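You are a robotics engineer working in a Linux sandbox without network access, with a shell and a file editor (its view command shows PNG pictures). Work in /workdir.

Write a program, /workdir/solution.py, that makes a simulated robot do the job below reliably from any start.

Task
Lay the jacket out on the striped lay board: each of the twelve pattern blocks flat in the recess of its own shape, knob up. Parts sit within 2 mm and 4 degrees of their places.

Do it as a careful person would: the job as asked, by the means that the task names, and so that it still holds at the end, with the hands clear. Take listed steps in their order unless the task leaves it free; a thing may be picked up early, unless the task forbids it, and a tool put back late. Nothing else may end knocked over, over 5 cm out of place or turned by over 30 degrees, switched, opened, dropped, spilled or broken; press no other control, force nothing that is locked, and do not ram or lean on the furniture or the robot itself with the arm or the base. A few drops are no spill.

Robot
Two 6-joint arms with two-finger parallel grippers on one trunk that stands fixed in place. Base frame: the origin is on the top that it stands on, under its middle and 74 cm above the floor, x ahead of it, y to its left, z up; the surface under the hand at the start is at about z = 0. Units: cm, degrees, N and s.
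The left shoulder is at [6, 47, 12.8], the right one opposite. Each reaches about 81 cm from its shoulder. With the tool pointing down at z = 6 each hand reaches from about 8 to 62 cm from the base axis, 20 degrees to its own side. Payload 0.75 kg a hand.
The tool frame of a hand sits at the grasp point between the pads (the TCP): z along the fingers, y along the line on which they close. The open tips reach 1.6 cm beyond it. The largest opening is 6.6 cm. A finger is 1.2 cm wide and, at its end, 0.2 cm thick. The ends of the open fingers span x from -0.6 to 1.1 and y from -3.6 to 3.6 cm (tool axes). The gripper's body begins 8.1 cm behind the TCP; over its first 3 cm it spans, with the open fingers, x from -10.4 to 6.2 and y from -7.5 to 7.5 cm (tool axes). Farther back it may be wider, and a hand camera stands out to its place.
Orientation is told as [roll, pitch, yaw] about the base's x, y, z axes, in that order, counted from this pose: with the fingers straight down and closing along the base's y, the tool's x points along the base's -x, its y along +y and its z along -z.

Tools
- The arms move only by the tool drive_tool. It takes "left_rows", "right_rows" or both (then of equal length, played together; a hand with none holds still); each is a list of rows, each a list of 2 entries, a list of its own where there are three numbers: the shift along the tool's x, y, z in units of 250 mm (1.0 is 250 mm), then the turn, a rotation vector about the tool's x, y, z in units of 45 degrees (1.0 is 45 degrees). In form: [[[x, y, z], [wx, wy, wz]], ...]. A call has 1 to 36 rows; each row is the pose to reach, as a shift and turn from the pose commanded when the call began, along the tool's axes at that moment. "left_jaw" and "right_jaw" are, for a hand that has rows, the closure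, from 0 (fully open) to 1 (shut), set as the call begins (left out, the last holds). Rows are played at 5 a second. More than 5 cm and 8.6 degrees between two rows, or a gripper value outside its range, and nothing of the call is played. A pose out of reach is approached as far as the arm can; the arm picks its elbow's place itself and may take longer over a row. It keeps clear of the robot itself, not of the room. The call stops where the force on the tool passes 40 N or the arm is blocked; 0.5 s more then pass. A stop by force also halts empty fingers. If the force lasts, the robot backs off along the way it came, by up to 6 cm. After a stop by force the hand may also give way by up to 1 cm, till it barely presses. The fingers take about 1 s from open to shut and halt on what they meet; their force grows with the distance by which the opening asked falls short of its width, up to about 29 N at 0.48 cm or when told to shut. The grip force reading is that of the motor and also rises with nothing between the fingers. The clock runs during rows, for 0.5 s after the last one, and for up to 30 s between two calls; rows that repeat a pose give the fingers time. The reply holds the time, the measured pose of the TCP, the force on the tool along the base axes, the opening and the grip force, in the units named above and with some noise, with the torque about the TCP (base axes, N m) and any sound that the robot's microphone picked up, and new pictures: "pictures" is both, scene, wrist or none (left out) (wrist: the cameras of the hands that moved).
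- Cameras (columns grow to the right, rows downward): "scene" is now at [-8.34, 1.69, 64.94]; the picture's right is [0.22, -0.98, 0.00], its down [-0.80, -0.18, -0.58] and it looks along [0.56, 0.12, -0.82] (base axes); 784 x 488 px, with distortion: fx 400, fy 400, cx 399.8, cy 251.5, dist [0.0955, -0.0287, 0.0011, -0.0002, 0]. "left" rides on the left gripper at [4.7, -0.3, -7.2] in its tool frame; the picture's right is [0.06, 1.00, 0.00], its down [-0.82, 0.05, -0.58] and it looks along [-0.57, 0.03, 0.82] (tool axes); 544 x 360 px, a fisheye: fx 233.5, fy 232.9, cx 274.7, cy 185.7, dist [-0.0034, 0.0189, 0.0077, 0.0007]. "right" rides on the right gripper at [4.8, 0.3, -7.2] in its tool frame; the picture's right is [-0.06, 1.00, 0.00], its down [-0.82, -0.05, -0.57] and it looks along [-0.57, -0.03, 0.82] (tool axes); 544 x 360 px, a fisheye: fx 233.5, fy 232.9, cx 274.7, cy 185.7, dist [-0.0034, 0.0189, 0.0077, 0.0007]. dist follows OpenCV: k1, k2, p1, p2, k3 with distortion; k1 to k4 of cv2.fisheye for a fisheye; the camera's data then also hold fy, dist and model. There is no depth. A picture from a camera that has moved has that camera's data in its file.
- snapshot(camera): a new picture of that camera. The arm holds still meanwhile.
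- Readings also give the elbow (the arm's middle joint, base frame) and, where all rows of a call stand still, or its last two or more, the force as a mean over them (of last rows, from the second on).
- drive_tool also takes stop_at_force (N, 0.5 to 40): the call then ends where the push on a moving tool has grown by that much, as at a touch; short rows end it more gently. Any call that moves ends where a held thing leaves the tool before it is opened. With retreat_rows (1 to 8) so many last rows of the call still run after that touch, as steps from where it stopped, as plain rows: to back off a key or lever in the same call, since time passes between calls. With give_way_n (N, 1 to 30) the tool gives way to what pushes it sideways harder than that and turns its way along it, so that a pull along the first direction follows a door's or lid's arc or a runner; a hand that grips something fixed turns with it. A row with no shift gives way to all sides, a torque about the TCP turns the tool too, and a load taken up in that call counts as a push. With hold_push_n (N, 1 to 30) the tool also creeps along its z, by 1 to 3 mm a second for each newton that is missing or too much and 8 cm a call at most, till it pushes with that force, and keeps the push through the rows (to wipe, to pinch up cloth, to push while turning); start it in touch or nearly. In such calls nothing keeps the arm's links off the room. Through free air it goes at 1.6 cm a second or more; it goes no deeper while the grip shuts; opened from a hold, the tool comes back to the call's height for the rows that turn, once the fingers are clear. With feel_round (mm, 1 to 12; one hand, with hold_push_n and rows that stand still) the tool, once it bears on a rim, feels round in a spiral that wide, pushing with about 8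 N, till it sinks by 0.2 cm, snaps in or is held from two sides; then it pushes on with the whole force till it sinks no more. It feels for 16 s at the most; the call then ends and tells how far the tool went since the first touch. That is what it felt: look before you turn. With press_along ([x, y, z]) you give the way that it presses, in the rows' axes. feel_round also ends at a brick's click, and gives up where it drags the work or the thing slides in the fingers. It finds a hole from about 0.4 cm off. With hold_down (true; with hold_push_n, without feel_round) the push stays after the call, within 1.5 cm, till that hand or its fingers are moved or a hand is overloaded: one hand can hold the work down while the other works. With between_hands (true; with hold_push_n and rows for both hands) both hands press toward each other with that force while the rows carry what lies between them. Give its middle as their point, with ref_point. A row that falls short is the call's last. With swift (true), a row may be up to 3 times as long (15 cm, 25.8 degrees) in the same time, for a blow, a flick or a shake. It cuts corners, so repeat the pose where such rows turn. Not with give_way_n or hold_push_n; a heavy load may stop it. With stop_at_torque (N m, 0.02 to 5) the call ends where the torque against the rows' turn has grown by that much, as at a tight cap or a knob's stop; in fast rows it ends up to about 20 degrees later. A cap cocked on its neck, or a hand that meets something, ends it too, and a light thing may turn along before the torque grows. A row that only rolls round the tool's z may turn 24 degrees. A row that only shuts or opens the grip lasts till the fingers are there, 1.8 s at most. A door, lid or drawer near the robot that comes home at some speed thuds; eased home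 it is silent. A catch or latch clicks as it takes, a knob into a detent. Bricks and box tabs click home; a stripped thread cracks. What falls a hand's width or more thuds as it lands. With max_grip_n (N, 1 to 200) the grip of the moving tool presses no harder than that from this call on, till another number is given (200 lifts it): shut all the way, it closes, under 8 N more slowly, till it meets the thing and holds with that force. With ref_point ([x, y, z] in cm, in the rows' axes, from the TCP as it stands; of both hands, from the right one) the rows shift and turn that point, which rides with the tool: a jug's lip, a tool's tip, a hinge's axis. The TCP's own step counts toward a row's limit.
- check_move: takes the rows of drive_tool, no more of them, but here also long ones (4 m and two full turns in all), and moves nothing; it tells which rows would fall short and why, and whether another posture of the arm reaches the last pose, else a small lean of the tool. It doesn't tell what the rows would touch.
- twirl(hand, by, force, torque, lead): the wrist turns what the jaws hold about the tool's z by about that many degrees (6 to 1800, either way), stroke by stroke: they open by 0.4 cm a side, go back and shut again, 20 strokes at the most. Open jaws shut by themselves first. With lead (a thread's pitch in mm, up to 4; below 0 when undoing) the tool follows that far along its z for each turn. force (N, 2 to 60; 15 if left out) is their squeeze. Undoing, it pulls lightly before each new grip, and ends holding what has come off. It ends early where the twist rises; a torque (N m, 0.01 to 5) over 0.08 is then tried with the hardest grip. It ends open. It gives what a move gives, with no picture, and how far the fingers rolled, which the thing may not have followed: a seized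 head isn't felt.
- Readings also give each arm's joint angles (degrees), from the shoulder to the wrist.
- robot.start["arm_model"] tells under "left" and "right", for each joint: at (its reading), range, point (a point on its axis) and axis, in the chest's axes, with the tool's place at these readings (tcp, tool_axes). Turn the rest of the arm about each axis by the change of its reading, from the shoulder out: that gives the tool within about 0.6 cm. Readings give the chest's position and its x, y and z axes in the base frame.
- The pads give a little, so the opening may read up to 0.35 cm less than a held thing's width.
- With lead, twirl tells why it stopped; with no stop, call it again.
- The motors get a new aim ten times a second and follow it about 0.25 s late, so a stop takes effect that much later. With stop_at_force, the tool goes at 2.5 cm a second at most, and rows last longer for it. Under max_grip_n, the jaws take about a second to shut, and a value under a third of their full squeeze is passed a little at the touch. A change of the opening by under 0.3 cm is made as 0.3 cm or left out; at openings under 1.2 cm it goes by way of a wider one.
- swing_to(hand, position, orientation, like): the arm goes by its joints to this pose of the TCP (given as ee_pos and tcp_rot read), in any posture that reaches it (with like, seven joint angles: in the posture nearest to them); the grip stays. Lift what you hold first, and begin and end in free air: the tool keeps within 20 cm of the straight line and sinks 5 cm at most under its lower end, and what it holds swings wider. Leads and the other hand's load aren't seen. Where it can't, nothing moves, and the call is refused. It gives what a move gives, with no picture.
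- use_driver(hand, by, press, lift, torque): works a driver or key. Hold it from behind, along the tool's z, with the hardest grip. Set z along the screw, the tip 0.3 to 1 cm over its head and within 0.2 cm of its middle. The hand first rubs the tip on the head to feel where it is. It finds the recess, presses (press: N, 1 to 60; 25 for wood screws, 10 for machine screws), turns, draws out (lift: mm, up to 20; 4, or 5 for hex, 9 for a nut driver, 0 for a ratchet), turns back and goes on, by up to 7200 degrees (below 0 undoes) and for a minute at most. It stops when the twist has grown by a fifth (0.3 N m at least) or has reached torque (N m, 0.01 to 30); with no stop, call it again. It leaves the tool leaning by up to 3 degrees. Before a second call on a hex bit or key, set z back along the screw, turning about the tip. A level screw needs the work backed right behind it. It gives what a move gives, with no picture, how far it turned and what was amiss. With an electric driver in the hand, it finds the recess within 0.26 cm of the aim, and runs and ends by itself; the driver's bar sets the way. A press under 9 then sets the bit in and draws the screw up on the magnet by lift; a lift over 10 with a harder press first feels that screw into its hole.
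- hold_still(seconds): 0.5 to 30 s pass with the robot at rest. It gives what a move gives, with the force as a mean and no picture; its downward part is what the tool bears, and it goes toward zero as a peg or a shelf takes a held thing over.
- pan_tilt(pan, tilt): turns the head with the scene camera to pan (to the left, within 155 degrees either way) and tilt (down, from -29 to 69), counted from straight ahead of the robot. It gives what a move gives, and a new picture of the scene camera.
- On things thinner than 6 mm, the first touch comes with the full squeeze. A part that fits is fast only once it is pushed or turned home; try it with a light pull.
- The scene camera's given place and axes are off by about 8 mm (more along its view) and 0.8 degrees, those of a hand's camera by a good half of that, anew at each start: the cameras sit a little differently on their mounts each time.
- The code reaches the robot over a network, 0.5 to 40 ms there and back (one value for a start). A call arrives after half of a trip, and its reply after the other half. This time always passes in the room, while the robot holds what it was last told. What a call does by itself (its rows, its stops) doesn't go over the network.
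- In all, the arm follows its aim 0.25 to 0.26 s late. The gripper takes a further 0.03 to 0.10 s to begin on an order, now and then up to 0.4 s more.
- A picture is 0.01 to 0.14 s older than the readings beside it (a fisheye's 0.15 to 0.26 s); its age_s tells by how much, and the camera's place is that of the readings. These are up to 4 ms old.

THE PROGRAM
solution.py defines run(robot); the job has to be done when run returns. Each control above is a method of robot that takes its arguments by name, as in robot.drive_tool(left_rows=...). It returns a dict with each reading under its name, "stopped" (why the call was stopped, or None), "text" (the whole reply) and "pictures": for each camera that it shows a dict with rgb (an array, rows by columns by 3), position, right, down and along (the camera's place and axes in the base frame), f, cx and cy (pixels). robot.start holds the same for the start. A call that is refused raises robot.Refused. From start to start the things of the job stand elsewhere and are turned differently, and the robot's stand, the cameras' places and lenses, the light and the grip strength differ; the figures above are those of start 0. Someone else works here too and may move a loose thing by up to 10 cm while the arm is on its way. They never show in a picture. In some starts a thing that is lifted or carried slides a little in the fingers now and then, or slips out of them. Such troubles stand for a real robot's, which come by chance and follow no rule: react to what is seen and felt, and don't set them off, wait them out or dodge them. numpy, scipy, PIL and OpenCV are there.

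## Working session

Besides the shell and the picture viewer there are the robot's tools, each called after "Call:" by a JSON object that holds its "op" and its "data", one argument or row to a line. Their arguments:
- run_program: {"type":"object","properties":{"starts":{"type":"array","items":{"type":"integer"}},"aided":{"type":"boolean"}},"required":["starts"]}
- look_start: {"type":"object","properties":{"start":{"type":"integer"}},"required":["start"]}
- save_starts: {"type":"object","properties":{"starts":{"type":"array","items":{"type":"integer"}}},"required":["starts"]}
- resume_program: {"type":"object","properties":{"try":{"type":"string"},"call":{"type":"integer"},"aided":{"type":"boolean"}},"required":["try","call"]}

Start 0 reads:
clock: 0.0
left_ee_pos: [33.26, 11.83, 26.11]
left_tcp_rot: [1.0, 0.8, -0.3]
left_ft_force: [0.0, 0.1, 1.3]
left_ft_torque: [-0.01, -0.01, 0.01]
left_grip_width: 6.59
left_grasp_force: 0.1
left_joint angles: [52.2, 19.9, 0.0, 56.5, 0.0, 104.9, 51.9]
left_elbow: [15.7, 34.49, 39.01]
right_ee_pos: [30.76, -17.34, 27.68]
right_tcp_rot: [-0.8, 0.6, 0.2]
right_ft_force: [1.1, -0.4, 0.3]
right_ft_torque: [0.0, -0.02, -0.01]
right_grip_width: 6.59
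right_grasp_force: 0.1
right_joint angles: [50.1, 7.0, 0.0, 71.9, 0.0, 102.1, 49.8]
right_elbow: [12.08, -39.68, 41.92]
chest position: [0.0, -0.0, 12.81]
chest axes: [[1.0, 0.0, 0.0], [0.0, 1.0, 0.0], [0.0, 0.0, 1.0]]
head pan, tilt: [12.4, 54.7]
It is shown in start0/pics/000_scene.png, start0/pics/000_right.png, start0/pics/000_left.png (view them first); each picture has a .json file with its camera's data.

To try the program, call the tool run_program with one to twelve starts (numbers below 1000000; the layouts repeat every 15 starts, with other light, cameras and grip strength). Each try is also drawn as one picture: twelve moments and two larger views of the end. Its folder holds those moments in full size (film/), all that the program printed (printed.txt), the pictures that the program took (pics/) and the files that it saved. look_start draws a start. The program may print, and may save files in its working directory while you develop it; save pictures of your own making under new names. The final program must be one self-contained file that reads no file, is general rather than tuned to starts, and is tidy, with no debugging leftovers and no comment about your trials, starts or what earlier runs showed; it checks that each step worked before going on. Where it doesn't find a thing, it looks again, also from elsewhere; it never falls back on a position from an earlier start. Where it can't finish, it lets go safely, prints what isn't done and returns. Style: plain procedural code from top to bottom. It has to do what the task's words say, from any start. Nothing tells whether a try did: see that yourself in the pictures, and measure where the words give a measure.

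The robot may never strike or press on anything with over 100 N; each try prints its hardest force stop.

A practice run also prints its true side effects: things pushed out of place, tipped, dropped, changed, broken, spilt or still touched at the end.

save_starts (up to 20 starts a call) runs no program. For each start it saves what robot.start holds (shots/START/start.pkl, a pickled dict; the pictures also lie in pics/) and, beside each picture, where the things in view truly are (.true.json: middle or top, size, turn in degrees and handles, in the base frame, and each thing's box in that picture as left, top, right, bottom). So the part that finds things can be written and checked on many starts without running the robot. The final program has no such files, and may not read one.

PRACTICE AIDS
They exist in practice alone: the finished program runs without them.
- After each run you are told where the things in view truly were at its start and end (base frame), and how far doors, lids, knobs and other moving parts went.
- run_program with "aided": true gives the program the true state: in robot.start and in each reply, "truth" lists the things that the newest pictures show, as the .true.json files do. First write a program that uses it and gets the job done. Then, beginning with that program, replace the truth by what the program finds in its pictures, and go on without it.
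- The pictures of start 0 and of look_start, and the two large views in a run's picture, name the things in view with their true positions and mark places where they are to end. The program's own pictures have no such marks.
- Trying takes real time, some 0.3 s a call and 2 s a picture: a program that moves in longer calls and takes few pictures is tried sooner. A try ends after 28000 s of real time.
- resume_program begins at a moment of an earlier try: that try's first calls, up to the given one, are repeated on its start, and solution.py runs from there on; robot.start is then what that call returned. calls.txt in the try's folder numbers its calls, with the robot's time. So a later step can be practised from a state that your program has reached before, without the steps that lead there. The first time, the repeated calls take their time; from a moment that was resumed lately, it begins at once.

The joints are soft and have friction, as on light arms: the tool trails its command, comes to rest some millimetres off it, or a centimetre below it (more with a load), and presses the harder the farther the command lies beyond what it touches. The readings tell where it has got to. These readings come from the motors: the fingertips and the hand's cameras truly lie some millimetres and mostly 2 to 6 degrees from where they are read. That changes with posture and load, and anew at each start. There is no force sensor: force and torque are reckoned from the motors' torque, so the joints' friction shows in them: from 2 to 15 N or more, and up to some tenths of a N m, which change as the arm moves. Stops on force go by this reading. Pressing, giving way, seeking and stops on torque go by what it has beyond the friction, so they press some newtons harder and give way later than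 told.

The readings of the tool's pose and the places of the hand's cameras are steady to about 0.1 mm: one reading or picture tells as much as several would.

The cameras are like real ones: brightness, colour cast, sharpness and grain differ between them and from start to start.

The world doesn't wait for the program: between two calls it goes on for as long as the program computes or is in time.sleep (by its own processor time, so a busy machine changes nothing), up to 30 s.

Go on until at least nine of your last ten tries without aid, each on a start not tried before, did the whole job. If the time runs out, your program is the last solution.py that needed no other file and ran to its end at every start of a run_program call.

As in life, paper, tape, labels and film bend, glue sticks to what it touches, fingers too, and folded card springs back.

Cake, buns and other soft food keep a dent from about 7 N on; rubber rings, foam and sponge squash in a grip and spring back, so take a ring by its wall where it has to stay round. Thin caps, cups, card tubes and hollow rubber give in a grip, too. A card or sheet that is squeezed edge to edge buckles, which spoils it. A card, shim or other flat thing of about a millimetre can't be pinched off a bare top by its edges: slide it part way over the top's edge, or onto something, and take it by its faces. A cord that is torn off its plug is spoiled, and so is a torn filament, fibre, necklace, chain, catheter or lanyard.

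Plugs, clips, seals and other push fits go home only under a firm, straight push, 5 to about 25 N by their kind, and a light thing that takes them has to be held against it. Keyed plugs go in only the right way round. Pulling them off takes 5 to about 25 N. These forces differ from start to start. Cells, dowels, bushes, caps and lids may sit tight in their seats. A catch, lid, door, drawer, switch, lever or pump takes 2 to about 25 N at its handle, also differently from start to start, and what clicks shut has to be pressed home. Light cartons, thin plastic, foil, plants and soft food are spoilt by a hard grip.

```bash
cd /workdir; ls -laR . | head -50; cat start0/pics/*.json; nproc; free -g; python3 -c "import cv2, numpy, scipy; print(cv2.__version__, numpy.__version__, scipy.__version__)"
```

```text
.:
total 16
drwxr-xr-x  4 agent agent 4096 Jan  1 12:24 .
drwxr-xr-x 22 root  root  4096 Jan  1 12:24 ..
drwxr-xr-x  2 agent agent 4096 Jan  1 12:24 pics
drwxr-xr-x  3 agent agent 4096 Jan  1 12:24 start0

./pics:
total 8
drwxr-xr-x 2 agent agent 4096 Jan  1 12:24 .
drwxr-xr-x 4 agent agent 4096 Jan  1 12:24 ..

./start0:
total 12
drwxr-xr-x 3 agent agent 4096 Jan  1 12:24 .
drwxr-xr-x 4 agent agent 4096 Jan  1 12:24 ..
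drwxr-xr-x 2 agent agent 4096 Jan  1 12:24 pics

./start0/pics:
total 1080
drwxr-xr-x 2 agent agent   4096 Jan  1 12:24 .
drwxr-xr-x 3 agent agent   4096 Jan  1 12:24 ..
-rw-r--r-- 1 agent agent    269 Jan  1  1970 000_left.json
-rw-r--r-- 1 agent agent 256621 Jan  1  1970 000_left.png
-rw-r--r-- 1 agent agent    271 Jan  1  1970 000_right.json
-rw-r--r-- 1 agent agent 253619 Jan  1  1970 000_right.png
-rw-r--r-- 1 agent agent    273 Jan  1  1970 000_scene.json
-rw-r--r-- 1 agent agent 572035 Jan  1  1970 000_scene.png
{"position": [28.59, 11.4, 33.31], "right": [-0.0568, 0.9982, 0.0203], "down": [0.8251, 0.0354, 0.5639], "along": [0.5621, 0.0487, -0.8256], "f": 233.5, "cx": 274.7, "cy": 185.7, "fy": 232.9, "dist": [-0.0034, 0.0189, 0.0077, 0.0007], "model": "fisheye", "age_s": 0.21}{"position": [26.14, -16.96, 34.91], "right": [0.0539, 0.9985, -0.0126], "down": [0.8236, -0.0373, 0.566], "along": [0.5646, -0.041, -0.8243], "f": 233.5, "cx": 274.7, "cy": 185.7, "fy": 232.9, "dist": [-0.0034, 0.0189, 0.0077, 0.0007], "model": "fisheye", "age_s": 0.19}{"position": [-8.34, 1.69, 64.94], "right": [0.2151, -0.9766, 0.0], "down": [-0.7974, -0.1757, -0.5773], "along": [0.5638, 0.1242, -0.8165], "f": 400.0, "cx": 399.8, "cy": 251.5, "fy": 400.0, "dist": [0.0955, -0.0287, 0.0011, -0.0002, 0], "model": "radial", "age_s": 0.035}2
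               total        used        free      shared  buff/cache   available
Mem:               3           0           3           0           0           3
Swap:              0           0           0
4.12.0 2.3.5 1.16.1
```

View /workdir/start0/pics/000_scene.png

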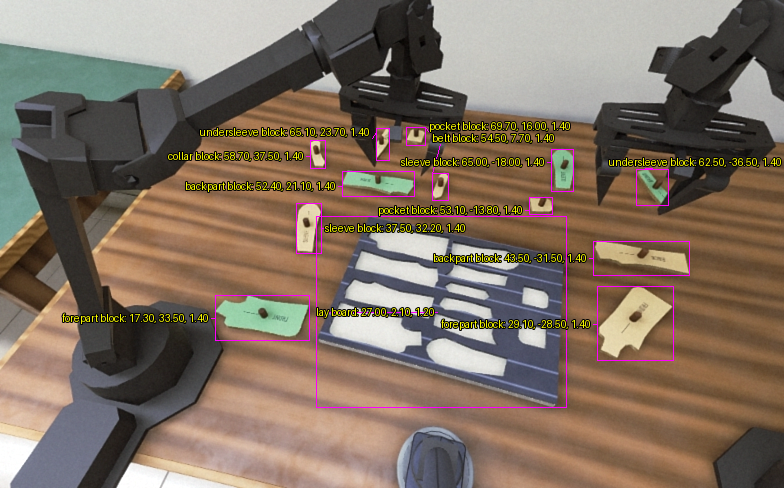

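View /workdir/start0/pics/000_right.png

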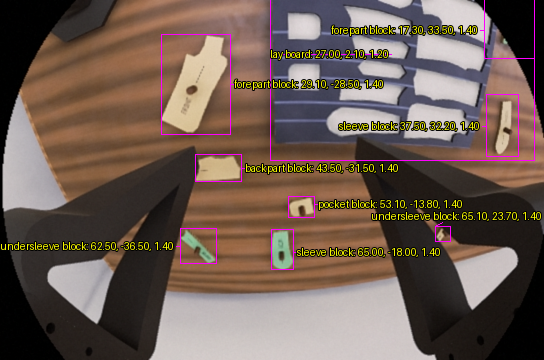

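View /workdir/start0/pics/000_left.png

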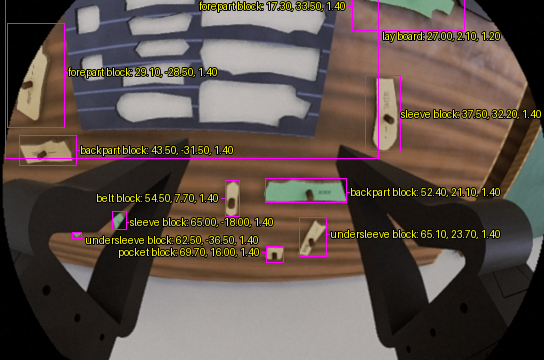

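Call:
{"op": "save_starts", "data": {
  "starts": [0,1,2,3,4,5,6,7,8,9,10,11,12,13,14]
}}

```text
shots/0: start.pkl, pics/000_scene.true.json, pics/000_right.true.json, pics/000_left.true.json
shots/1: start.pkl, pics/000_scene.true.json, pics/000_right.true.json, pics/000_left.true.json
shots/2: start.pkl, pics/000_scene.true.json, pics/000_right.true.json, pics/000_left.true.json
shots/3: start.pkl, pics/000_scene.true.json, pics/000_right.true.json, pics/000_left.true.json
shots/4: start.pkl, pics/000_scene.true.json, pics/000_right.true.json, pics/000_left.true.json
shots/5: start.pkl, pics/000_scene.true.json, pics/000_right.true.json, pics/000_left.true.json
shots/6: start.pkl, pics/000_scene.true.json, pics/000_right.true.json, pics/000_left.true.json
shots/7: start.pkl, pics/000_scene.true.json, pics/000_right.true.json, pics/000_left.true.json
shots/8: start.pkl, pics/000_scene.true.json, pics/000_right.true.json, pics/000_left.true.json
shots/9: start.pkl, pics/000_scene.true.json, pics/000_right.true.json, pics/000_left.true.json
shots/10: start.pkl, pics/000_scene.true.json, pics/000_right.true.json, pics/000_left.true.json
shots/11: start.pkl, pics/000_scene.true.json, pics/000_right.true.json, pics/000_left.true.json
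shots/12: start.pkl, pics/000_scene.true.json, pics/000_right.true.json, pics/000_left.true.json
shots/13: start.pkl, pics/000_scene.true.json, pics/000_right.true.json, pics/000_left.true.json
shots/14: start.pkl, pics/000_scene.true.json, pics/000_right.true.json, pics/000_left.true.json
```

```bash
cd /workdir; ls -R shots/0; cat shots/0/pics/000_scene.true.json; python3 -c "
import pickle,pprint
d=pickle.load(open('shots/0/start.pkl','rb'))
for k,v in d.items():
    if k=='pictures':
        for c,p in v.items(): print(c,{a:(b.shape if hasattr(b,'shape') else b) for a,b in p.items()})
    else: print(k); pprint.pprint(v,width=200)
"
```

```text
shots/0:
pics
start.pkl

shots/0/pics:
000_left.json
000_left.png
000_left.true.json
000_right.json
000_right.png
000_right.true.json
000_scene.json
000_scene.png
000_scene.true.json
{"time_s": 0.0, "things": [{"name": "lay board", "centre": [27.0, 2.1, 1.2], "size": [38.0, 27.0, 2.3], "yaw": -93.0, "tilt": 0, "foot_top_z": [0.0, 2.3], "box": [316, 216, 566, 407]}, {"name": "forepart block", "centre": [29.1, -28.5, 1.4], "size": [15.5, 6.2, 2.7], "yaw": 146.0, "tilt": 0, "foot_top_z": [0.0, 2.7], "box": [597, 286, 673, 360]}, {"name": "backpart block", "centre": [52.4, 21.1, 1.4], "size": [15.5, 4.6, 2.7], "yaw": -90.0, "tilt": 0, "foot_top_z": [0.0, 2.7], "box": [342, 171, 414, 196]}, {"name": "backpart block", "centre": [43.5, -31.5, 1.4], "size": [15.5, 4.6, 2.7], "yaw": 90.0, "tilt": 0, "foot_top_z": [0.0, 2.7], "box": [593, 241, 689, 275]}, {"name": "forepart block", "centre": [17.3, 33.5, 1.4], "size": [15.5, 6.2, 2.7], "yaw": 91.0, "tilt": 0, "foot_top_z": [0.0, 2.7], "box": [215, 295, 309, 340]}, {"name": "sleeve block", "centre": [37.5, 32.2, 1.4], "size": [12.6, 4.6, 2.7], "yaw": 14.0, "tilt": 0, "foot_top_z": [0.0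, 2.7], "box": [296, 203, 321, 253]}, {"name": "undersleeve block", "centre": [62.5, -36.5, 1.4], "size": [10.8, 3.0, 2.7], "yaw": -154.0, "tilt": 0, "foot_top_z": [0.0, 2.7], "box": [636, 169, 668, 205]}, {"name": "collar block", "centre": [58.7, 37.5, 1.4], "size": [9.2, 2.6, 2.7], "yaw": 27.0, "tilt": 0, "foot_top_z": [0.0, 2.7], "box": [310, 140, 325, 168]}, {"name": "belt block", "centre": [54.5, 7.7, 1.4], "size": [8.0, 2.0, 2.7], "yaw": 174.0, "tilt": 0, "foot_top_z": [0.0, 2.7], "box": [432, 173, 448, 200]}, {"name": "undersleeve block", "centre": [65.1, 23.7, 1.4], "size": [10.8, 3.0, 2.7], "yaw": 166.0, "tilt": 0, "foot_top_z": [0.0, 2.7], "box": [376, 128, 389, 160]}, {"name": "sleeve block", "centre": [65.0, -18.0, 1.4], "size": [12.6, 4.6, 2.7], "yaw": 1.0, "tilt": 0, "foot_top_z": [0.0, 2.7], "box": [551, 149, 573, 191]}, {"name": "pocket block", "centre": [53.1, -13.8, 1.4], "size": [4.2, 3.6, 2.7], "yaw": 100.0, "tilt": 0, "foot_top_z": [0.0, 2.7], "box": [529, 197, 552, 214]}, {"name": "pocket block", "centre": [69.7, 16.0, 1.4], "size": [4.2, 3.6, 2.7], "yaw": 176.0, "tilt": 0, "foot_top_z": [0.0, 2.7], "box": [406, 127, 425, 145]}]}stopped
None
text
('clock: 0.0\n'
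 'left_ee_pos: [33.26, 11.83, 26.11]\n'
 'left_tcp_rot: [1.0, 0.8, -0.3]\n'
 'left_ft_force: [0.0, 0.1, 1.3]\n'
 'left_ft_torque: [-0.01, -0.01, 0.01]\n'
 'left_grip_width: 6.59\n'
 'left_grasp_force: 0.1\n'
 'left_joint angles: [52.2, 19.9, 0.0, 56.5, 0.0, 104.9, 51.9]\n'
 'left_elbow: [15.7, 34.49, 39.01]\n'
 'right_ee_pos: [30.76, -17.34, 27.68]\n'
 'right_tcp_rot: [-0.8, 0.6, 0.2]\n'
 'right_ft_force: [1.1, -0.4, 0.3]\n'
 'right_ft_torque: [0.0, -0.02, -0.01]\n'
 'right_grip_width: 6.59\n'
 'right_grasp_force: 0.1\n'
 'right_joint angles: [50.1, 7.0, 0.0, 71.9, 0.0, 102.1, 49.8]\n'
 'right_elbow: [12.08, -39.68, 41.92]\n'
 'chest position: [0.0, -0.0, 12.81]\n'
 'chest axes: [[1.0, 0.0, 0.0], [0.0, 1.0, 0.0], [0.0, 0.0, 1.0]]\n'
 'head pan, tilt: [12.4, 54.7]')
clock
0.0
left_ee_pos
[33.26, 11.83, 26.11]
left_tcp_rot
[1.0, 0.8, -0.3]
left_ft_force
[0.0, 0.1, 1.3]
left_ft_torque
[-0.01, -0.01, 0.01]
left_grip_width
6.59
left_grasp_force
0.1
left_joint angles
[52.2, 19.9, 0.0, 56.5, 0.0, 104.9, 51.9]
left_elbow
[15.7, 34.49, 39.01]
right_ee_pos
[30.76, -17.34, 27.68]
right_tcp_rot
[-0.8, 0.6, 0.2]
right_ft_force
[1.1, -0.4, 0.3]
right_ft_torque
[0.0, -0.02, -0.01]
right_grip_width
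6.59
right_grasp_force
0.1
right_joint angles
[50.1, 7.0, 0.0, 71.9, 0.0, 102.1, 49.8]
right_elbow
[12.08, -39.68, 41.92]
chest position
[0.0, -0.0, 12.81]
chest axes
[[1.0, 0.0, 0.0], [0.0, 1.0, 0.0], [0.0, 0.0, 1.0]]
head pan, tilt
[12.4, 54.7]
scene {'position': (3,), 'right': (3,), 'down': (3,), 'along': (3,), 'f': 400.0, 'cx': 399.8, 'cy': 251.5, 'fy': 400.0, 'dist': (5,), 'model': 'radial', 'age_s': 0.035, 'rgb': (488, 784, 3)}
right {'position': (3,), 'right': (3,), 'down': (3,), 'along': (3,), 'f': 233.5, 'cx': 274.7, 'cy': 185.7, 'fy': 232.9, 'dist': (4,), 'model': 'fisheye', 'age_s': 0.19, 'rgb': (360, 544, 3)}
left {'position': (3,), 'right': (3,), 'down': (3,), 'along': (3,), 'f': 233.5, 'cx': 274.7, 'cy': 185.7, 'fy': 232.9, 'dist': (4,), 'model': 'fisheye', 'age_s': 0.21, 'rgb': (360, 544, 3)}
arm_model
{'left': {'at': [52.18, 19.89, 0.0, 56.46, 0.03, 104.93, 51.88],
          'axis': [[0.0, 0.0, -1.0], [0.7899, 0.6132, 0.0], [0.0, 0.0, 0.0], [0.7899, 0.6132, 0.0], [-0.5959, 0.7676, -0.236], [0.79, 0.6131, -0.0005], [0.0141, -0.0174, 0.9998]],
          'point': [[6.0, 47.0, -4.8], [6.0, 47.0, 0.0], [6.0, 47.0, 0.0], [15.69, 34.51, 26.19], [27.61, 19.16, 30.91], [33.57, 11.48, 33.27], [33.42, 11.67, 22.8]],
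          'range': [[-175.0, 175.0], [-104.0, 70.0], [0.0, 0.0], [2.0, 178.0], [-175.0, 175.0], [-105.0, 126.0], [-175.0, 175.0]],
          'slides': [False, False, False, False, False, False, False],
          'tcp': [33.29, 11.83, 13.3],
          'tool_axes': [[-0.9999, 0.0045, 0.0133], [0.0047, 0.9998, 0.0173], [-0.0133, 0.0174, -0.9998]]},
 'right': {'at': [50.14, 6.96, 0.0, 71.92, -0.01, 102.15, 49.85],
           'axis': [[0.0, 0.0, 1.0], [-0.7676, 0.6409, 0.0], [0.0, 0.0, 0.0], [-0.7676, 0.6409, 0.0], [0.6289, 0.7532, 0.193], [-0.7676, 0.641, -0.0001], [-0.0113, -0.0138, -0.9998]],
           'point': [[6.0, -47.0, -4.8], [6.0, -47.0, 0.0], [6.0, -47.0, 0.0], [12.12, -39.67, 29.06], [24.7, -24.61, 32.92], [30.98, -17.08, 34.85], [30.87, -17.22, 24.38]],
           'range': [[-175.0, 175.0], [-104.0, 70.0], [0.0, 0.0], [2.0, 178.0], [-175.0, 175.0], [-105.0, 126.0], [-175.0, 175.0]],
           'slides': [False, False, False, False, False, False, False],
           'tcp': [30.77, -17.35, 14.88],
           'tool_axes': [[-0.9999, -0.0041, 0.0106], [-0.0043, 0.9999, -0.0137], [-0.0105, -0.0138, -0.9999]]}}
```

```bash
cd /workdir; mkdir -p v; python3 -c "
import cv2,numpy as np
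for g in range(3):
    ims=[cv2.imread(f'shots/{i}/pics/000_scene.png') for i in range(g*6,min(15,g*6+6))]
    print([i.shape for i in ims])
    ims=[cv2.resize(i,(784,488)) for i in ims]
    while len(ims)<6: ims.append(ims[0]*0)
    cv2.imwrite(f'v/m{g}.png',np.vstack([np.hstack(ims[k:k+2]) for k in (0,2,4)]))
import json,pickle
for i in range(15):
    d=json.load(open(f'shots/{i}/pics/000_scene.true.json'))
    s=pickle.load(open(f'shots/{i}/start.pkl','rb'))
    print(i,len(d['things']),s['left_ee_pos'],s['right_ee_pos'],s['head pan, tilt'],s['pictures']['scene']['position'],s['pictures']['scene']['f'],s['pictures']['left']['f'],s['chest position'],s['arm_model']['left']['point'][0])
    for t in d['things']: print('    ',t['name'],t['centre'],t['size'],t['yaw'])
"
```

```text
[(488, 784, 3), (488, 784, 3), (488, 784, 3), (488, 784, 3), (488, 784, 3), (488, 784, 3)]
[(488, 784, 3), (488, 784, 3), (488, 784, 3), (488, 784, 3), (488, 784, 3), (488, 784, 3)]
[(488, 784, 3), (488, 784, 3), (488, 784, 3)]
0 13 [33.26, 11.83, 26.11] [30.76, -17.34, 27.68] [12.4, 54.7] [-8.34  1.69 64.94] 400.0 233.5 [0.0, -0.0, 12.81] [6.0, 47.0, -4.8]
     lay board [27.0, 2.1, 1.2] [38.0, 27.0, 2.3] -93.0
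     forepart block [29.1, -28.5, 1.4] [15.5, 6.2, 2.7] 146.0
     backpart block [52.4, 21.1, 1.4] [15.5, 4.6, 2.7] -90.0
     backpart block [43.5, -31.5, 1.4] [15.5, 4.6, 2.7] 90.0
     forepart block [17.3, 33.5, 1.4] [15.5, 6.2, 2.7] 91.0
     sleeve block [37.5, 32.2, 1.4] [12.6, 4.6, 2.7] 14.0
     undersleeve block [62.5, -36.5, 1.4] [10.8, 3.0, 2.7] -154.0
     collar block [58.7, 37.5, 1.4] [9.2, 2.6, 2.7] 27.0
     belt block [54.5, 7.7, 1.4] [8.0, 2.0, 2.7] 174.0
     undersleeve block [65.1, 23.7, 1.4] [10.8, 3.0, 2.7] 166.0
     sleeve block [65.0, -18.0, 1.4] [12.6, 4.6, 2.7] 1.0
     pocket block [53.1, -13.8, 1.4] [4.2, 3.6, 2.7] 100.0
     pocket block [69.7, 16.0, 1.4] [4.2, 3.6, 2.7] 176.0
1 13 [27.79, 7.83, 26.9] [31.42, -16.11, 26.75] [-5.1, 58.0] [-8.58 -0.66 64.5 ] 368.6 233.5 [0.0, 0.0, 12.79] [6.0, 47.0, -4.8]
     lay board [28.1, 2.9, 1.2] [38.0, 27.0, 2.3] -171.0
     forepart block [9.7, -30.7, 1.4] [15.5, 6.2, 2.7] -26.0
     backpart block [56.7, 16.1, 1.4] [15.5, 4.6, 2.7] 106.0
     backpart block [47.8, -32.3, 1.4] [15.5, 4.6, 2.7] 84.0
     forepart block [13.6, 26.6, 1.4] [15.5, 6.2, 2.7] -16.0
     sleeve block [29.9, 36.1, 1.4] [12.6, 4.6, 2.7] -97.0
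     undersleeve block [57.5, -36.5, 1.4] [10.8, 3.0, 2.7] -109.0
     collar block [64.7, -1.4, 1.4] [9.2, 2.6, 2.7] -23.0
     belt block [40.8, -25.0, 1.4] [8.0, 2.0, 2.7] 72.0
     undersleeve block [57.5, 29.8, 1.4] [10.8, 3.0, 2.7] -165.0
     sleeve block [26.9, -25.3, 1.4] [12.6, 4.6, 2.7] -132.0
     pocket block [67.2, -21.6, 1.4] [4.2, 3.6, 2.7] -10.0
     pocket block [39.3, 24.8, 1.4] [4.2, 3.6, 2.7] -169.0
2 13 [33.18, 11.94, 21.4] [33.53, -10.49, 21.41] [-7.6, 54.2] [-8.16 -1.04 65.01] 395.4 233.5 [0.0, 0.0, 12.79] [6.0, 47.0, -4.8]
     lay board [26.7, -6.2, 1.2] [38.0, 27.0, 2.3] -1.0
     forepart block [19.9, -35.6, 1.4] [15.5, 6.2, 2.7] -38.0
     backpart block [64.7, 24.7, 1.4] [15.5, 4.6, 2.7] -4.0
     backpart block [51.2, -27.3, 1.4] [15.5, 4.6, 2.7] 178.0
     forepart block [29.6, 23.0, 1.4] [15.5, 6.2, 2.7] -15.0
     sleeve block [48.7, 22.6, 1.4] [12.6, 4.6, 2.7] 138.0
     undersleeve block [48.8, -41.0, 1.4] [10.8, 3.0, 2.7] -14.0
     collar block [55.8, 2.3, 1.4] [9.2, 2.6, 2.7] 60.0
     belt block [67.5, -1.8, 1.4] [8.0, 2.0, 2.7] 130.0
     undersleeve block [47.0, 42.5, 1.4] [10.8, 3.0, 2.7] 164.0
     sleeve block [34.4, -29.9, 1.4] [12.6, 4.6, 2.7] -107.0
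     pocket block [70.1, -13.0, 1.4] [4.2, 3.6, 2.7] -78.0
     pocket block [57.5, 39.7, 1.4] [4.2, 3.6, 2.7] -78.0
3 13 [42.37, 29.31, 21.41] [33.62, -10.28, 21.3] [9.3, 64.7] [-9.53  1.06 63.68] 358.4 233.5 [0.0, -0.01, 12.79] [6.0, 47.0, -4.8]
     lay board [32.0, 15.0, 1.2] [38.0, 27.0, 2.3] -90.0
     forepart block [11.0, -16.6, 1.4] [15.5, 6.2, 2.7] 172.0
     backpart block [39.4, 48.9, 1.4] [15.5, 4.6, 2.7] -82.0
     backpart block [40.7, -23.8, 1.4] [15.5, 4.6, 2.7] 109.0
     forepart block [21.6, 47.4, 1.4] [15.5, 6.2, 2.7] -85.0
     sleeve block [30.1, 46.7, 1.4] [12.6, 4.6, 2.7] -86.0
     undersleeve block [53.8, -7.8, 1.4] [10.8, 3.0, 2.7] 7.0
     collar block [58.4, 30.0, 1.4] [9.2, 2.6, 2.7] 115.0
     belt block [56.0, 0.7, 1.4] [8.0, 2.0, 2.7] -37.0
     undersleeve block [57.5, 14.4, 1.4] [10.8, 3.0, 2.7] 66.0
     sleeve block [29.8, -18.0, 1.4] [12.6, 4.6, 2.7] -89.0
     pocket block [50.4, 8.1, 1.4] [4.2, 3.6, 2.7] -88.0
     pocket block [50.4, 25.8, 1.4] [4.2, 3.6, 2.7] -29.0
4 13 [33.72, 10.27, 21.35] [32.04, -14.81, 24.5] [1.4, 48.0] [-7.43  0.21 65.9 ] 305.1 233.5 [0.01, -0.01, 12.8] [6.0, 47.0, -4.8]
     lay board [29.4, -6.2, 1.2] [38.0, 27.0, 2.3] 90.0
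     forepart block [24.4, -41.3, 1.4] [15.5, 6.2, 2.7] -105.0
     backpart block [45.2, 23.6, 1.4] [15.5, 4.6, 2.7] -86.0
     backpart block [51.0, -34.2, 1.4] [15.5, 4.6, 2.7] 97.0
     forepart block [18.0, 28.2, 1.4] [15.5, 6.2, 2.7] 155.0
     sleeve block [33.5, 31.3, 1.4] [12.6, 4.6, 2.7] -83.0
     undersleeve block [65.2, -34.4, 1.4] [10.8, 3.0, 2.7] -180.0
     collar block [58.2, -4.8, 1.4] [9.2, 2.6, 2.7] 134.0
     belt block [59.2, -20.4, 1.4] [8.0, 2.0, 2.7] 18.0
     undersleeve block [50.5, 37.8, 1.4] [10.8, 3.0, 2.7] 169.0
     sleeve block [42.2, -40.8, 1.4] [12.6, 4.6, 2.7] -91.0
     pocket block [72.8, -8.8, 1.4] [4.2, 3.6, 2.7] -160.0
     pocket block [67.3, 17.8, 1.4] [4.2, 3.6, 2.7] 148.0
5 13 [34.46, 7.1, 21.3] [34.36, -23.7, 23.69] [-8.8, 56.0] [-8.4  -1.17 64.77] 395.3 233.5 [-0.01, 0.01, 12.79] [6.0, 47.0, -4.8]
     lay board [32.1, -8.3, 1.2] [38.0, 27.0, 2.3] -84.0
     forepart block [22.2, -40.3, 1.4] [15.5, 6.2, 2.7] 87.0
     backpart block [46.9, 23.2, 1.4] [15.5, 4.6, 2.7] -114.0
     backpart block [45.6, -39.1, 1.4] [15.5, 4.6, 2.7] 97.0
     forepart block [26.2, 24.0, 1.4] [15.5, 6.2, 2.7] -85.0
     sleeve block [35.2, 20.9, 1.4] [12.6, 4.6, 2.7] -82.0
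     undersleeve block [53.1, -33.6, 1.4] [10.8, 3.0, 2.7] -91.0
     collar block [55.9, -19.8, 1.4] [9.2, 2.6, 2.7] -1.0
     belt block [65.4, -37.5, 1.4] [8.0, 2.0, 2.7] 155.0
     undersleeve block [65.4, 25.6, 1.4] [10.8, 3.0, 2.7] -139.0
     sleeve block [30.4, -37.7, 1.4] [12.6, 4.6, 2.7] -87.0
     pocket block [64.2, -46.7, 1.4] [4.2, 3.6, 2.7] -154.0
     pocket block [60.5, 5.4, 1.4] [4.2, 3.6, 2.7] -109.0
6 13 [28.14, 6.44, 26.29] [30.68, -17.42, 24.56] [2.6, 53.6] [-8.04  0.35 65.09] 318.0 233.5 [-0.01, -0.01, 12.79] [6.0, 47.0, -4.8]
     lay board [27.2, -4.6, 1.2] [38.0, 27.0, 2.3] 10.0
     forepart block [31.5, -44.5, 1.4] [15.5, 6.2, 2.7] -63.0
     backpart block [42.9, 24.7, 1.4] [15.5, 4.6, 2.7] -88.0
     backpart block [70.6, -30.3, 1.4] [15.5, 4.6, 2.7] -95.0
     forepart block [16.8, 25.3, 1.4] [15.5, 6.2, 2.7] 136.0
     sleeve block [30.3, 25.9, 1.4] [12.6, 4.6, 2.7] -95.0
     undersleeve block [56.8, -46.5, 1.4] [10.8, 3.0, 2.7] -17.0
     collar block [63.4, -9.1, 1.4] [9.2, 2.6, 2.7] 9.0
     belt block [61.5, 0.2, 1.4] [8.0, 2.0, 2.7] 25.0
     undersleeve block [54.4, 30.6, 1.4] [10.8, 3.0, 2.7] 122.0
     sleeve block [30.1, -31.0, 1.4] [12.6, 4.6, 2.7] 172.0
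     pocket block [43.9, -34.9, 1.4] [4.2, 3.6, 2.7] -61.0
     pocket block [55.2, 8.4, 1.4] [4.2, 3.6, 2.7] 164.0
7 13 [28.62, 3.37, 26.17] [39.48, -29.4, 21.43] [4.5, 56.5] [-8.39  0.6  64.7 ] 371.0 233.5 [0.0, -0.01, 12.8] [6.0, 47.0, -4.8]
     lay board [27.0, -5.0, 1.2] [38.0, 27.0, 2.3] -90.0
     forepart block [12.8, -33.4, 1.4] [15.5, 6.2, 2.7] 178.0
     backpart block [22.9, 37.0, 1.4] [15.5, 4.6, 2.7] -56.0
     backpart block [33.6, -35.7, 1.4] [15.5, 4.6, 2.7] 91.0
     forepart block [6.3, 23.6, 1.4] [15.5, 6.2, 2.7] 8.0
     sleeve block [39.2, 24.2, 1.4] [12.6, 4.6, 2.7] 151.0
     undersleeve block [54.3, -38.6, 1.4] [10.8, 3.0, 2.7] -111.0
     collar block [57.6, -15.4, 1.4] [9.2, 2.6, 2.7] -32.0
     belt block [46.5, -9.6, 1.4] [8.0, 2.0, 2.7] 120.0
     undersleeve block [61.8, 10.4, 1.4] [10.8, 3.0, 2.7] -93.0
     sleeve block [24.9, -34.4, 1.4] [12.6, 4.6, 2.7] -94.0
     pocket block [49.5, -27.0, 1.4] [4.2, 3.6, 2.7] -78.0
     pocket block [46.5, 8.5, 1.4] [4.2, 3.6, 2.7] 88.0
8 13 [33.86, 9.79, 21.29] [32.5, -13.46, 21.43] [11.3, 57.6] [-8.65  1.46 64.55] 350.0 233.5 [0.01, 0.01, 12.8] [6.0, 47.0, -4.8]
     lay board [27.8, -3.7, 1.2] [38.0, 27.0, 2.3] 0.0
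     forepart block [17.4, -26.9, 1.4] [15.5, 6.2, 2.7] -39.0
     backpart block [59.4, 26.0, 1.4] [15.5, 4.6, 2.7] 42.0
     backpart block [40.7, -23.1, 1.4] [15.5, 4.6, 2.7] -180.0
     forepart block [12.7, 23.4, 1.4] [15.5, 6.2, 2.7] -156.0
     sleeve block [28.8, 21.2, 1.4] [12.6, 4.6, 2.7] -93.0
     undersleeve block [55.6, -30.0, 1.4] [10.8, 3.0, 2.7] -58.0
     collar block [41.2, 24.4, 1.4] [9.2, 2.6, 2.7] 34.0
     belt block [56.8, -3.7, 1.4] [8.0, 2.0, 2.7] 0.0
     undersleeve block [27.1, 43.1, 1.4] [10.8, 3.0, 2.7] 3.0
     sleeve block [37.4, -35.5, 1.4] [12.6, 4.6, 2.7] -147.0
     pocket block [63.4, -26.7, 1.4] [4.2, 3.6, 2.7] -94.0
     pocket block [57.1, 5.5, 1.4] [4.2, 3.6, 2.7] 26.0
9 13 [33.09, 12.36, 24.99] [37.57, -17.94, 21.43] [18.9, 58.9] [-9.06  2.38 64.4 ] 339.8 233.5 [-0.01, -0.0, 12.8] [6.0, 47.0, -4.8]
     lay board [28.5, 7.6, 1.2] [38.0, 27.0, 2.3] -168.0
     forepart block [13.2, -19.5, 1.4] [15.5, 6.2, 2.7] -45.0
     backpart block [45.8, 45.6, 1.4] [15.5, 4.6, 2.7] -90.0
     backpart block [43.9, -21.5, 1.4] [15.5, 4.6, 2.7] 88.0
     forepart block [32.8, 55.0, 1.4] [15.5, 6.2, 2.7] 76.0
     sleeve block [30.0, 35.4, 1.4] [12.6, 4.6, 2.7] 163.0
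     undersleeve block [55.8, -23.3, 1.4] [10.8, 3.0, 2.7] 36.0
     collar block [58.4, 39.4, 1.4] [9.2, 2.6, 2.7] -170.0
     belt block [64.1, -2.8, 1.4] [8.0, 2.0, 2.7] -91.0
     undersleeve block [60.7, 26.9, 1.4] [10.8, 3.0, 2.7] -27.0
     sleeve block [33.3, -19.6, 1.4] [12.6, 4.6, 2.7] -112.0
     pocket block [58.8, -10.2, 1.4] [4.2, 3.6, 2.7] -167.0
     pocket block [55.6, 16.4, 1.4] [4.2, 3.6, 2.7] 134.0
10 13 [34.19, 8.89, 25.45] [33.44, -25.01, 21.6] [-2.3, 55.5] [-8.26 -0.31 64.83] 344.7 233.5 [0.01, -0.0, 12.81] [6.0, 47.0, -4.8]
     lay board [26.7, -6.8, 1.2] [38.0, 27.0, 2.3] 173.0
     forepart block [23.5, -32.5, 1.4] [15.5, 6.2, 2.7] 138.0
     backpart block [60.4, 14.6, 1.4] [15.5, 4.6, 2.7] -176.0
     backpart block [44.4, -38.0, 1.4] [15.5, 4.6, 2.7] 93.0
     forepart block [8.2, 21.4, 1.4] [15.5, 6.2, 2.7] 131.0
     sleeve block [34.7, 21.4, 1.4] [12.6, 4.6, 2.7] -103.0
     undersleeve block [62.7, -33.6, 1.4] [10.8, 3.0, 2.7] 92.0
     collar block [54.3, -9.5, 1.4] [9.2, 2.6, 2.7] -132.0
     belt block [52.9, -21.8, 1.4] [8.0, 2.0, 2.7] -27.0
     undersleeve block [52.7, 28.2, 1.4] [10.8, 3.0, 2.7] 128.0
     sleeve block [37.5, -45.8, 1.4] [12.6, 4.6, 2.7] -93.0
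     pocket block [52.2, -33.0, 1.4] [4.2, 3.6, 2.7] -89.0
     pocket block [61.9, 6.5, 1.4] [4.2, 3.6, 2.7] 155.0
11 13 [39.6, 47.11, 26.82] [38.77, -40.77, 27.38] [-9.5, 49.2] [-7.65 -1.39 65.73] 313.2 233.5 [-0.01, -0.0, 12.81] [6.0, 47.0, -4.8]
     lay board [29.8, -12.2, 1.2] [38.0, 27.0, 2.3] -93.0
     forepart block [24.5, -43.9, 1.4] [15.5, 6.2, 2.7] 66.0
     backpart block [57.4, 9.4, 1.4] [15.5, 4.6, 2.7] -10.0
     backpart block [38.4, -43.1, 1.4] [15.5, 4.6, 2.7] 90.0
     forepart block [23.0, 31.4, 1.4] [15.5, 6.2, 2.7] 164.0
     sleeve block [37.8, 26.2, 1.4] [12.6, 4.6, 2.7] 111.0
     undersleeve block [54.8, -43.4, 1.4] [10.8, 3.0, 2.7] 75.0
     collar block [63.7, 23.6, 1.4] [9.2, 2.6, 2.7] 61.0
     belt block [49.7, -19.5, 1.4] [8.0, 2.0, 2.7] 54.0
     undersleeve block [63.2, -5.4, 1.4] [10.8, 3.0, 2.7] 118.0
     sleeve block [64.1, -19.0, 1.4] [12.6, 4.6, 2.7] -160.0
     pocket block [51.6, -3.1, 1.4] [4.2, 3.6, 2.7] 129.0
     pocket block [21.6, 14.8, 1.4] [4.2, 3.6, 2.7] -77.0
12 13 [33.4, 11.32, 21.29] [32.23, -14.19, 23.4] [7.5, 51.3] [-7.83  1.08 65.43] 349.4 233.5 [-0.01, -0.01, 12.82] [6.0, 47.0, -4.8]
     lay board [34.0, 1.4, 1.2] [38.0, 27.0, 2.3] -79.0
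     forepart block [19.7, -32.0, 1.4] [15.5, 6.2, 2.7] -45.0
     backpart block [45.7, 38.1, 1.4] [15.5, 4.6, 2.7] -103.0
     backpart block [47.8, -30.5, 1.4] [15.5, 4.6, 2.7] 99.0
     forepart block [21.7, 35.8, 1.4] [15.5, 6.2, 2.7] 61.0
     sleeve block [35.1, 31.8, 1.4] [12.6, 4.6, 2.7] -70.0
     undersleeve block [64.7, -37.9, 1.4] [10.8, 3.0, 2.7] -10.0
     collar block [62.2, 3.5, 1.4] [9.2, 2.6, 2.7] 74.0
     belt block [64.4, -23.9, 1.4] [8.0, 2.0, 2.7] 28.0
     undersleeve block [57.7, 32.2, 1.4] [10.8, 3.0, 2.7] 33.0
     sleeve block [36.6, -40.4, 1.4] [12.6, 4.6, 2.7] -86.0
     pocket block [56.6, -16.4, 1.4] [4.2, 3.6, 2.7] -91.0
     pocket block [55.8, 20.4, 1.4] [4.2, 3.6, 2.7] 176.0
13 13 [30.5, 17.93, 25.68] [33.0, -12.1, 21.38] [2.1, 63.5] [-9.28  0.23 63.82] 389.1 233.5 [0.0, 0.02, 12.79] [6.0, 47.0, -4.8]
     lay board [39.4, 1.4, 1.2] [38.0, 27.0, 2.3] -157.0
     forepart block [40.9, 36.8, 1.4] [15.5, 6.2, 2.7] 108.0
     backpart block [10.7, -28.9, 1.4] [15.5, 4.6, 2.7] 83.0
     backpart block [15.8, 32.3, 1.4] [15.5, 4.6, 2.7] -90.0
     forepart block [39.0, -30.8, 1.4] [15.5, 6.2, 2.7] -155.0
     sleeve block [25.7, -37.5, 1.4] [12.6, 4.6, 2.7] 92.0
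     undersleeve block [3.3, 26.4, 1.4] [10.8, 3.0, 2.7] 155.0
     collar block [6.4, -9.6, 1.4] [9.2, 2.6, 2.7] -101.0
     belt block [-2.2, -15.4, 1.4] [8.0, 2.0, 2.7] 59.0
     undersleeve block [0.2, -31.6, 1.4] [10.8, 3.0, 2.7] -18.0
     sleeve block [28.3, 31.1, 1.4] [12.6, 4.6, 2.7] 78.0
     pocket block [-1.3, 10.8, 1.4] [4.2, 3.6, 2.7] -130.0
     pocket block [0.2, -23.5, 1.4] [4.2, 3.6, 2.7] -83.0
14 13 [35.36, 22.3, 21.4] [34.68, -5.69, 21.18] [15.6, 60.2] [-9.11  1.92 64.22] 286.1 233.5 [-0.0, 0.0, 12.81] [6.0, 47.0, -4.8]
     lay board [27.2, 16.2, 1.2] [38.0, 27.0, 2.3] -87.0
     forepart block [14.4, -14.3, 1.4] [15.5, 6.2, 2.7] -32.0
     backpart block [38.9, 49.8, 1.4] [15.5, 4.6, 2.7] -80.0
     backpart block [40.4, -29.4, 1.4] [15.5, 4.6, 2.7] -72.0
     forepart block [49.4, 59.8, 1.4] [15.5, 6.2, 2.7] 97.0
     sleeve block [24.0, 51.9, 1.4] [12.6, 4.6, 2.7] -74.0
     undersleeve block [48.0, -13.5, 1.4] [10.8, 3.0, 2.7] -80.0
     collar block [49.7, 20.4, 1.4] [9.2, 2.6, 2.7] -149.0
     belt block [47.0, 8.0, 1.4] [8.0, 2.0, 2.7] -116.0
     undersleeve block [45.6, 31.4, 1.4] [10.8, 3.0, 2.7] -85.0
     sleeve block [29.8, -12.5, 1.4] [12.6, 4.6, 2.7] -64.0
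     pocket block [53.0, -2.9, 1.4] [4.2, 3.6, 2.7] 111.0
     pocket block [53.2, 33.6, 1.4] [4.2, 3.6, 2.7] 115.0
```

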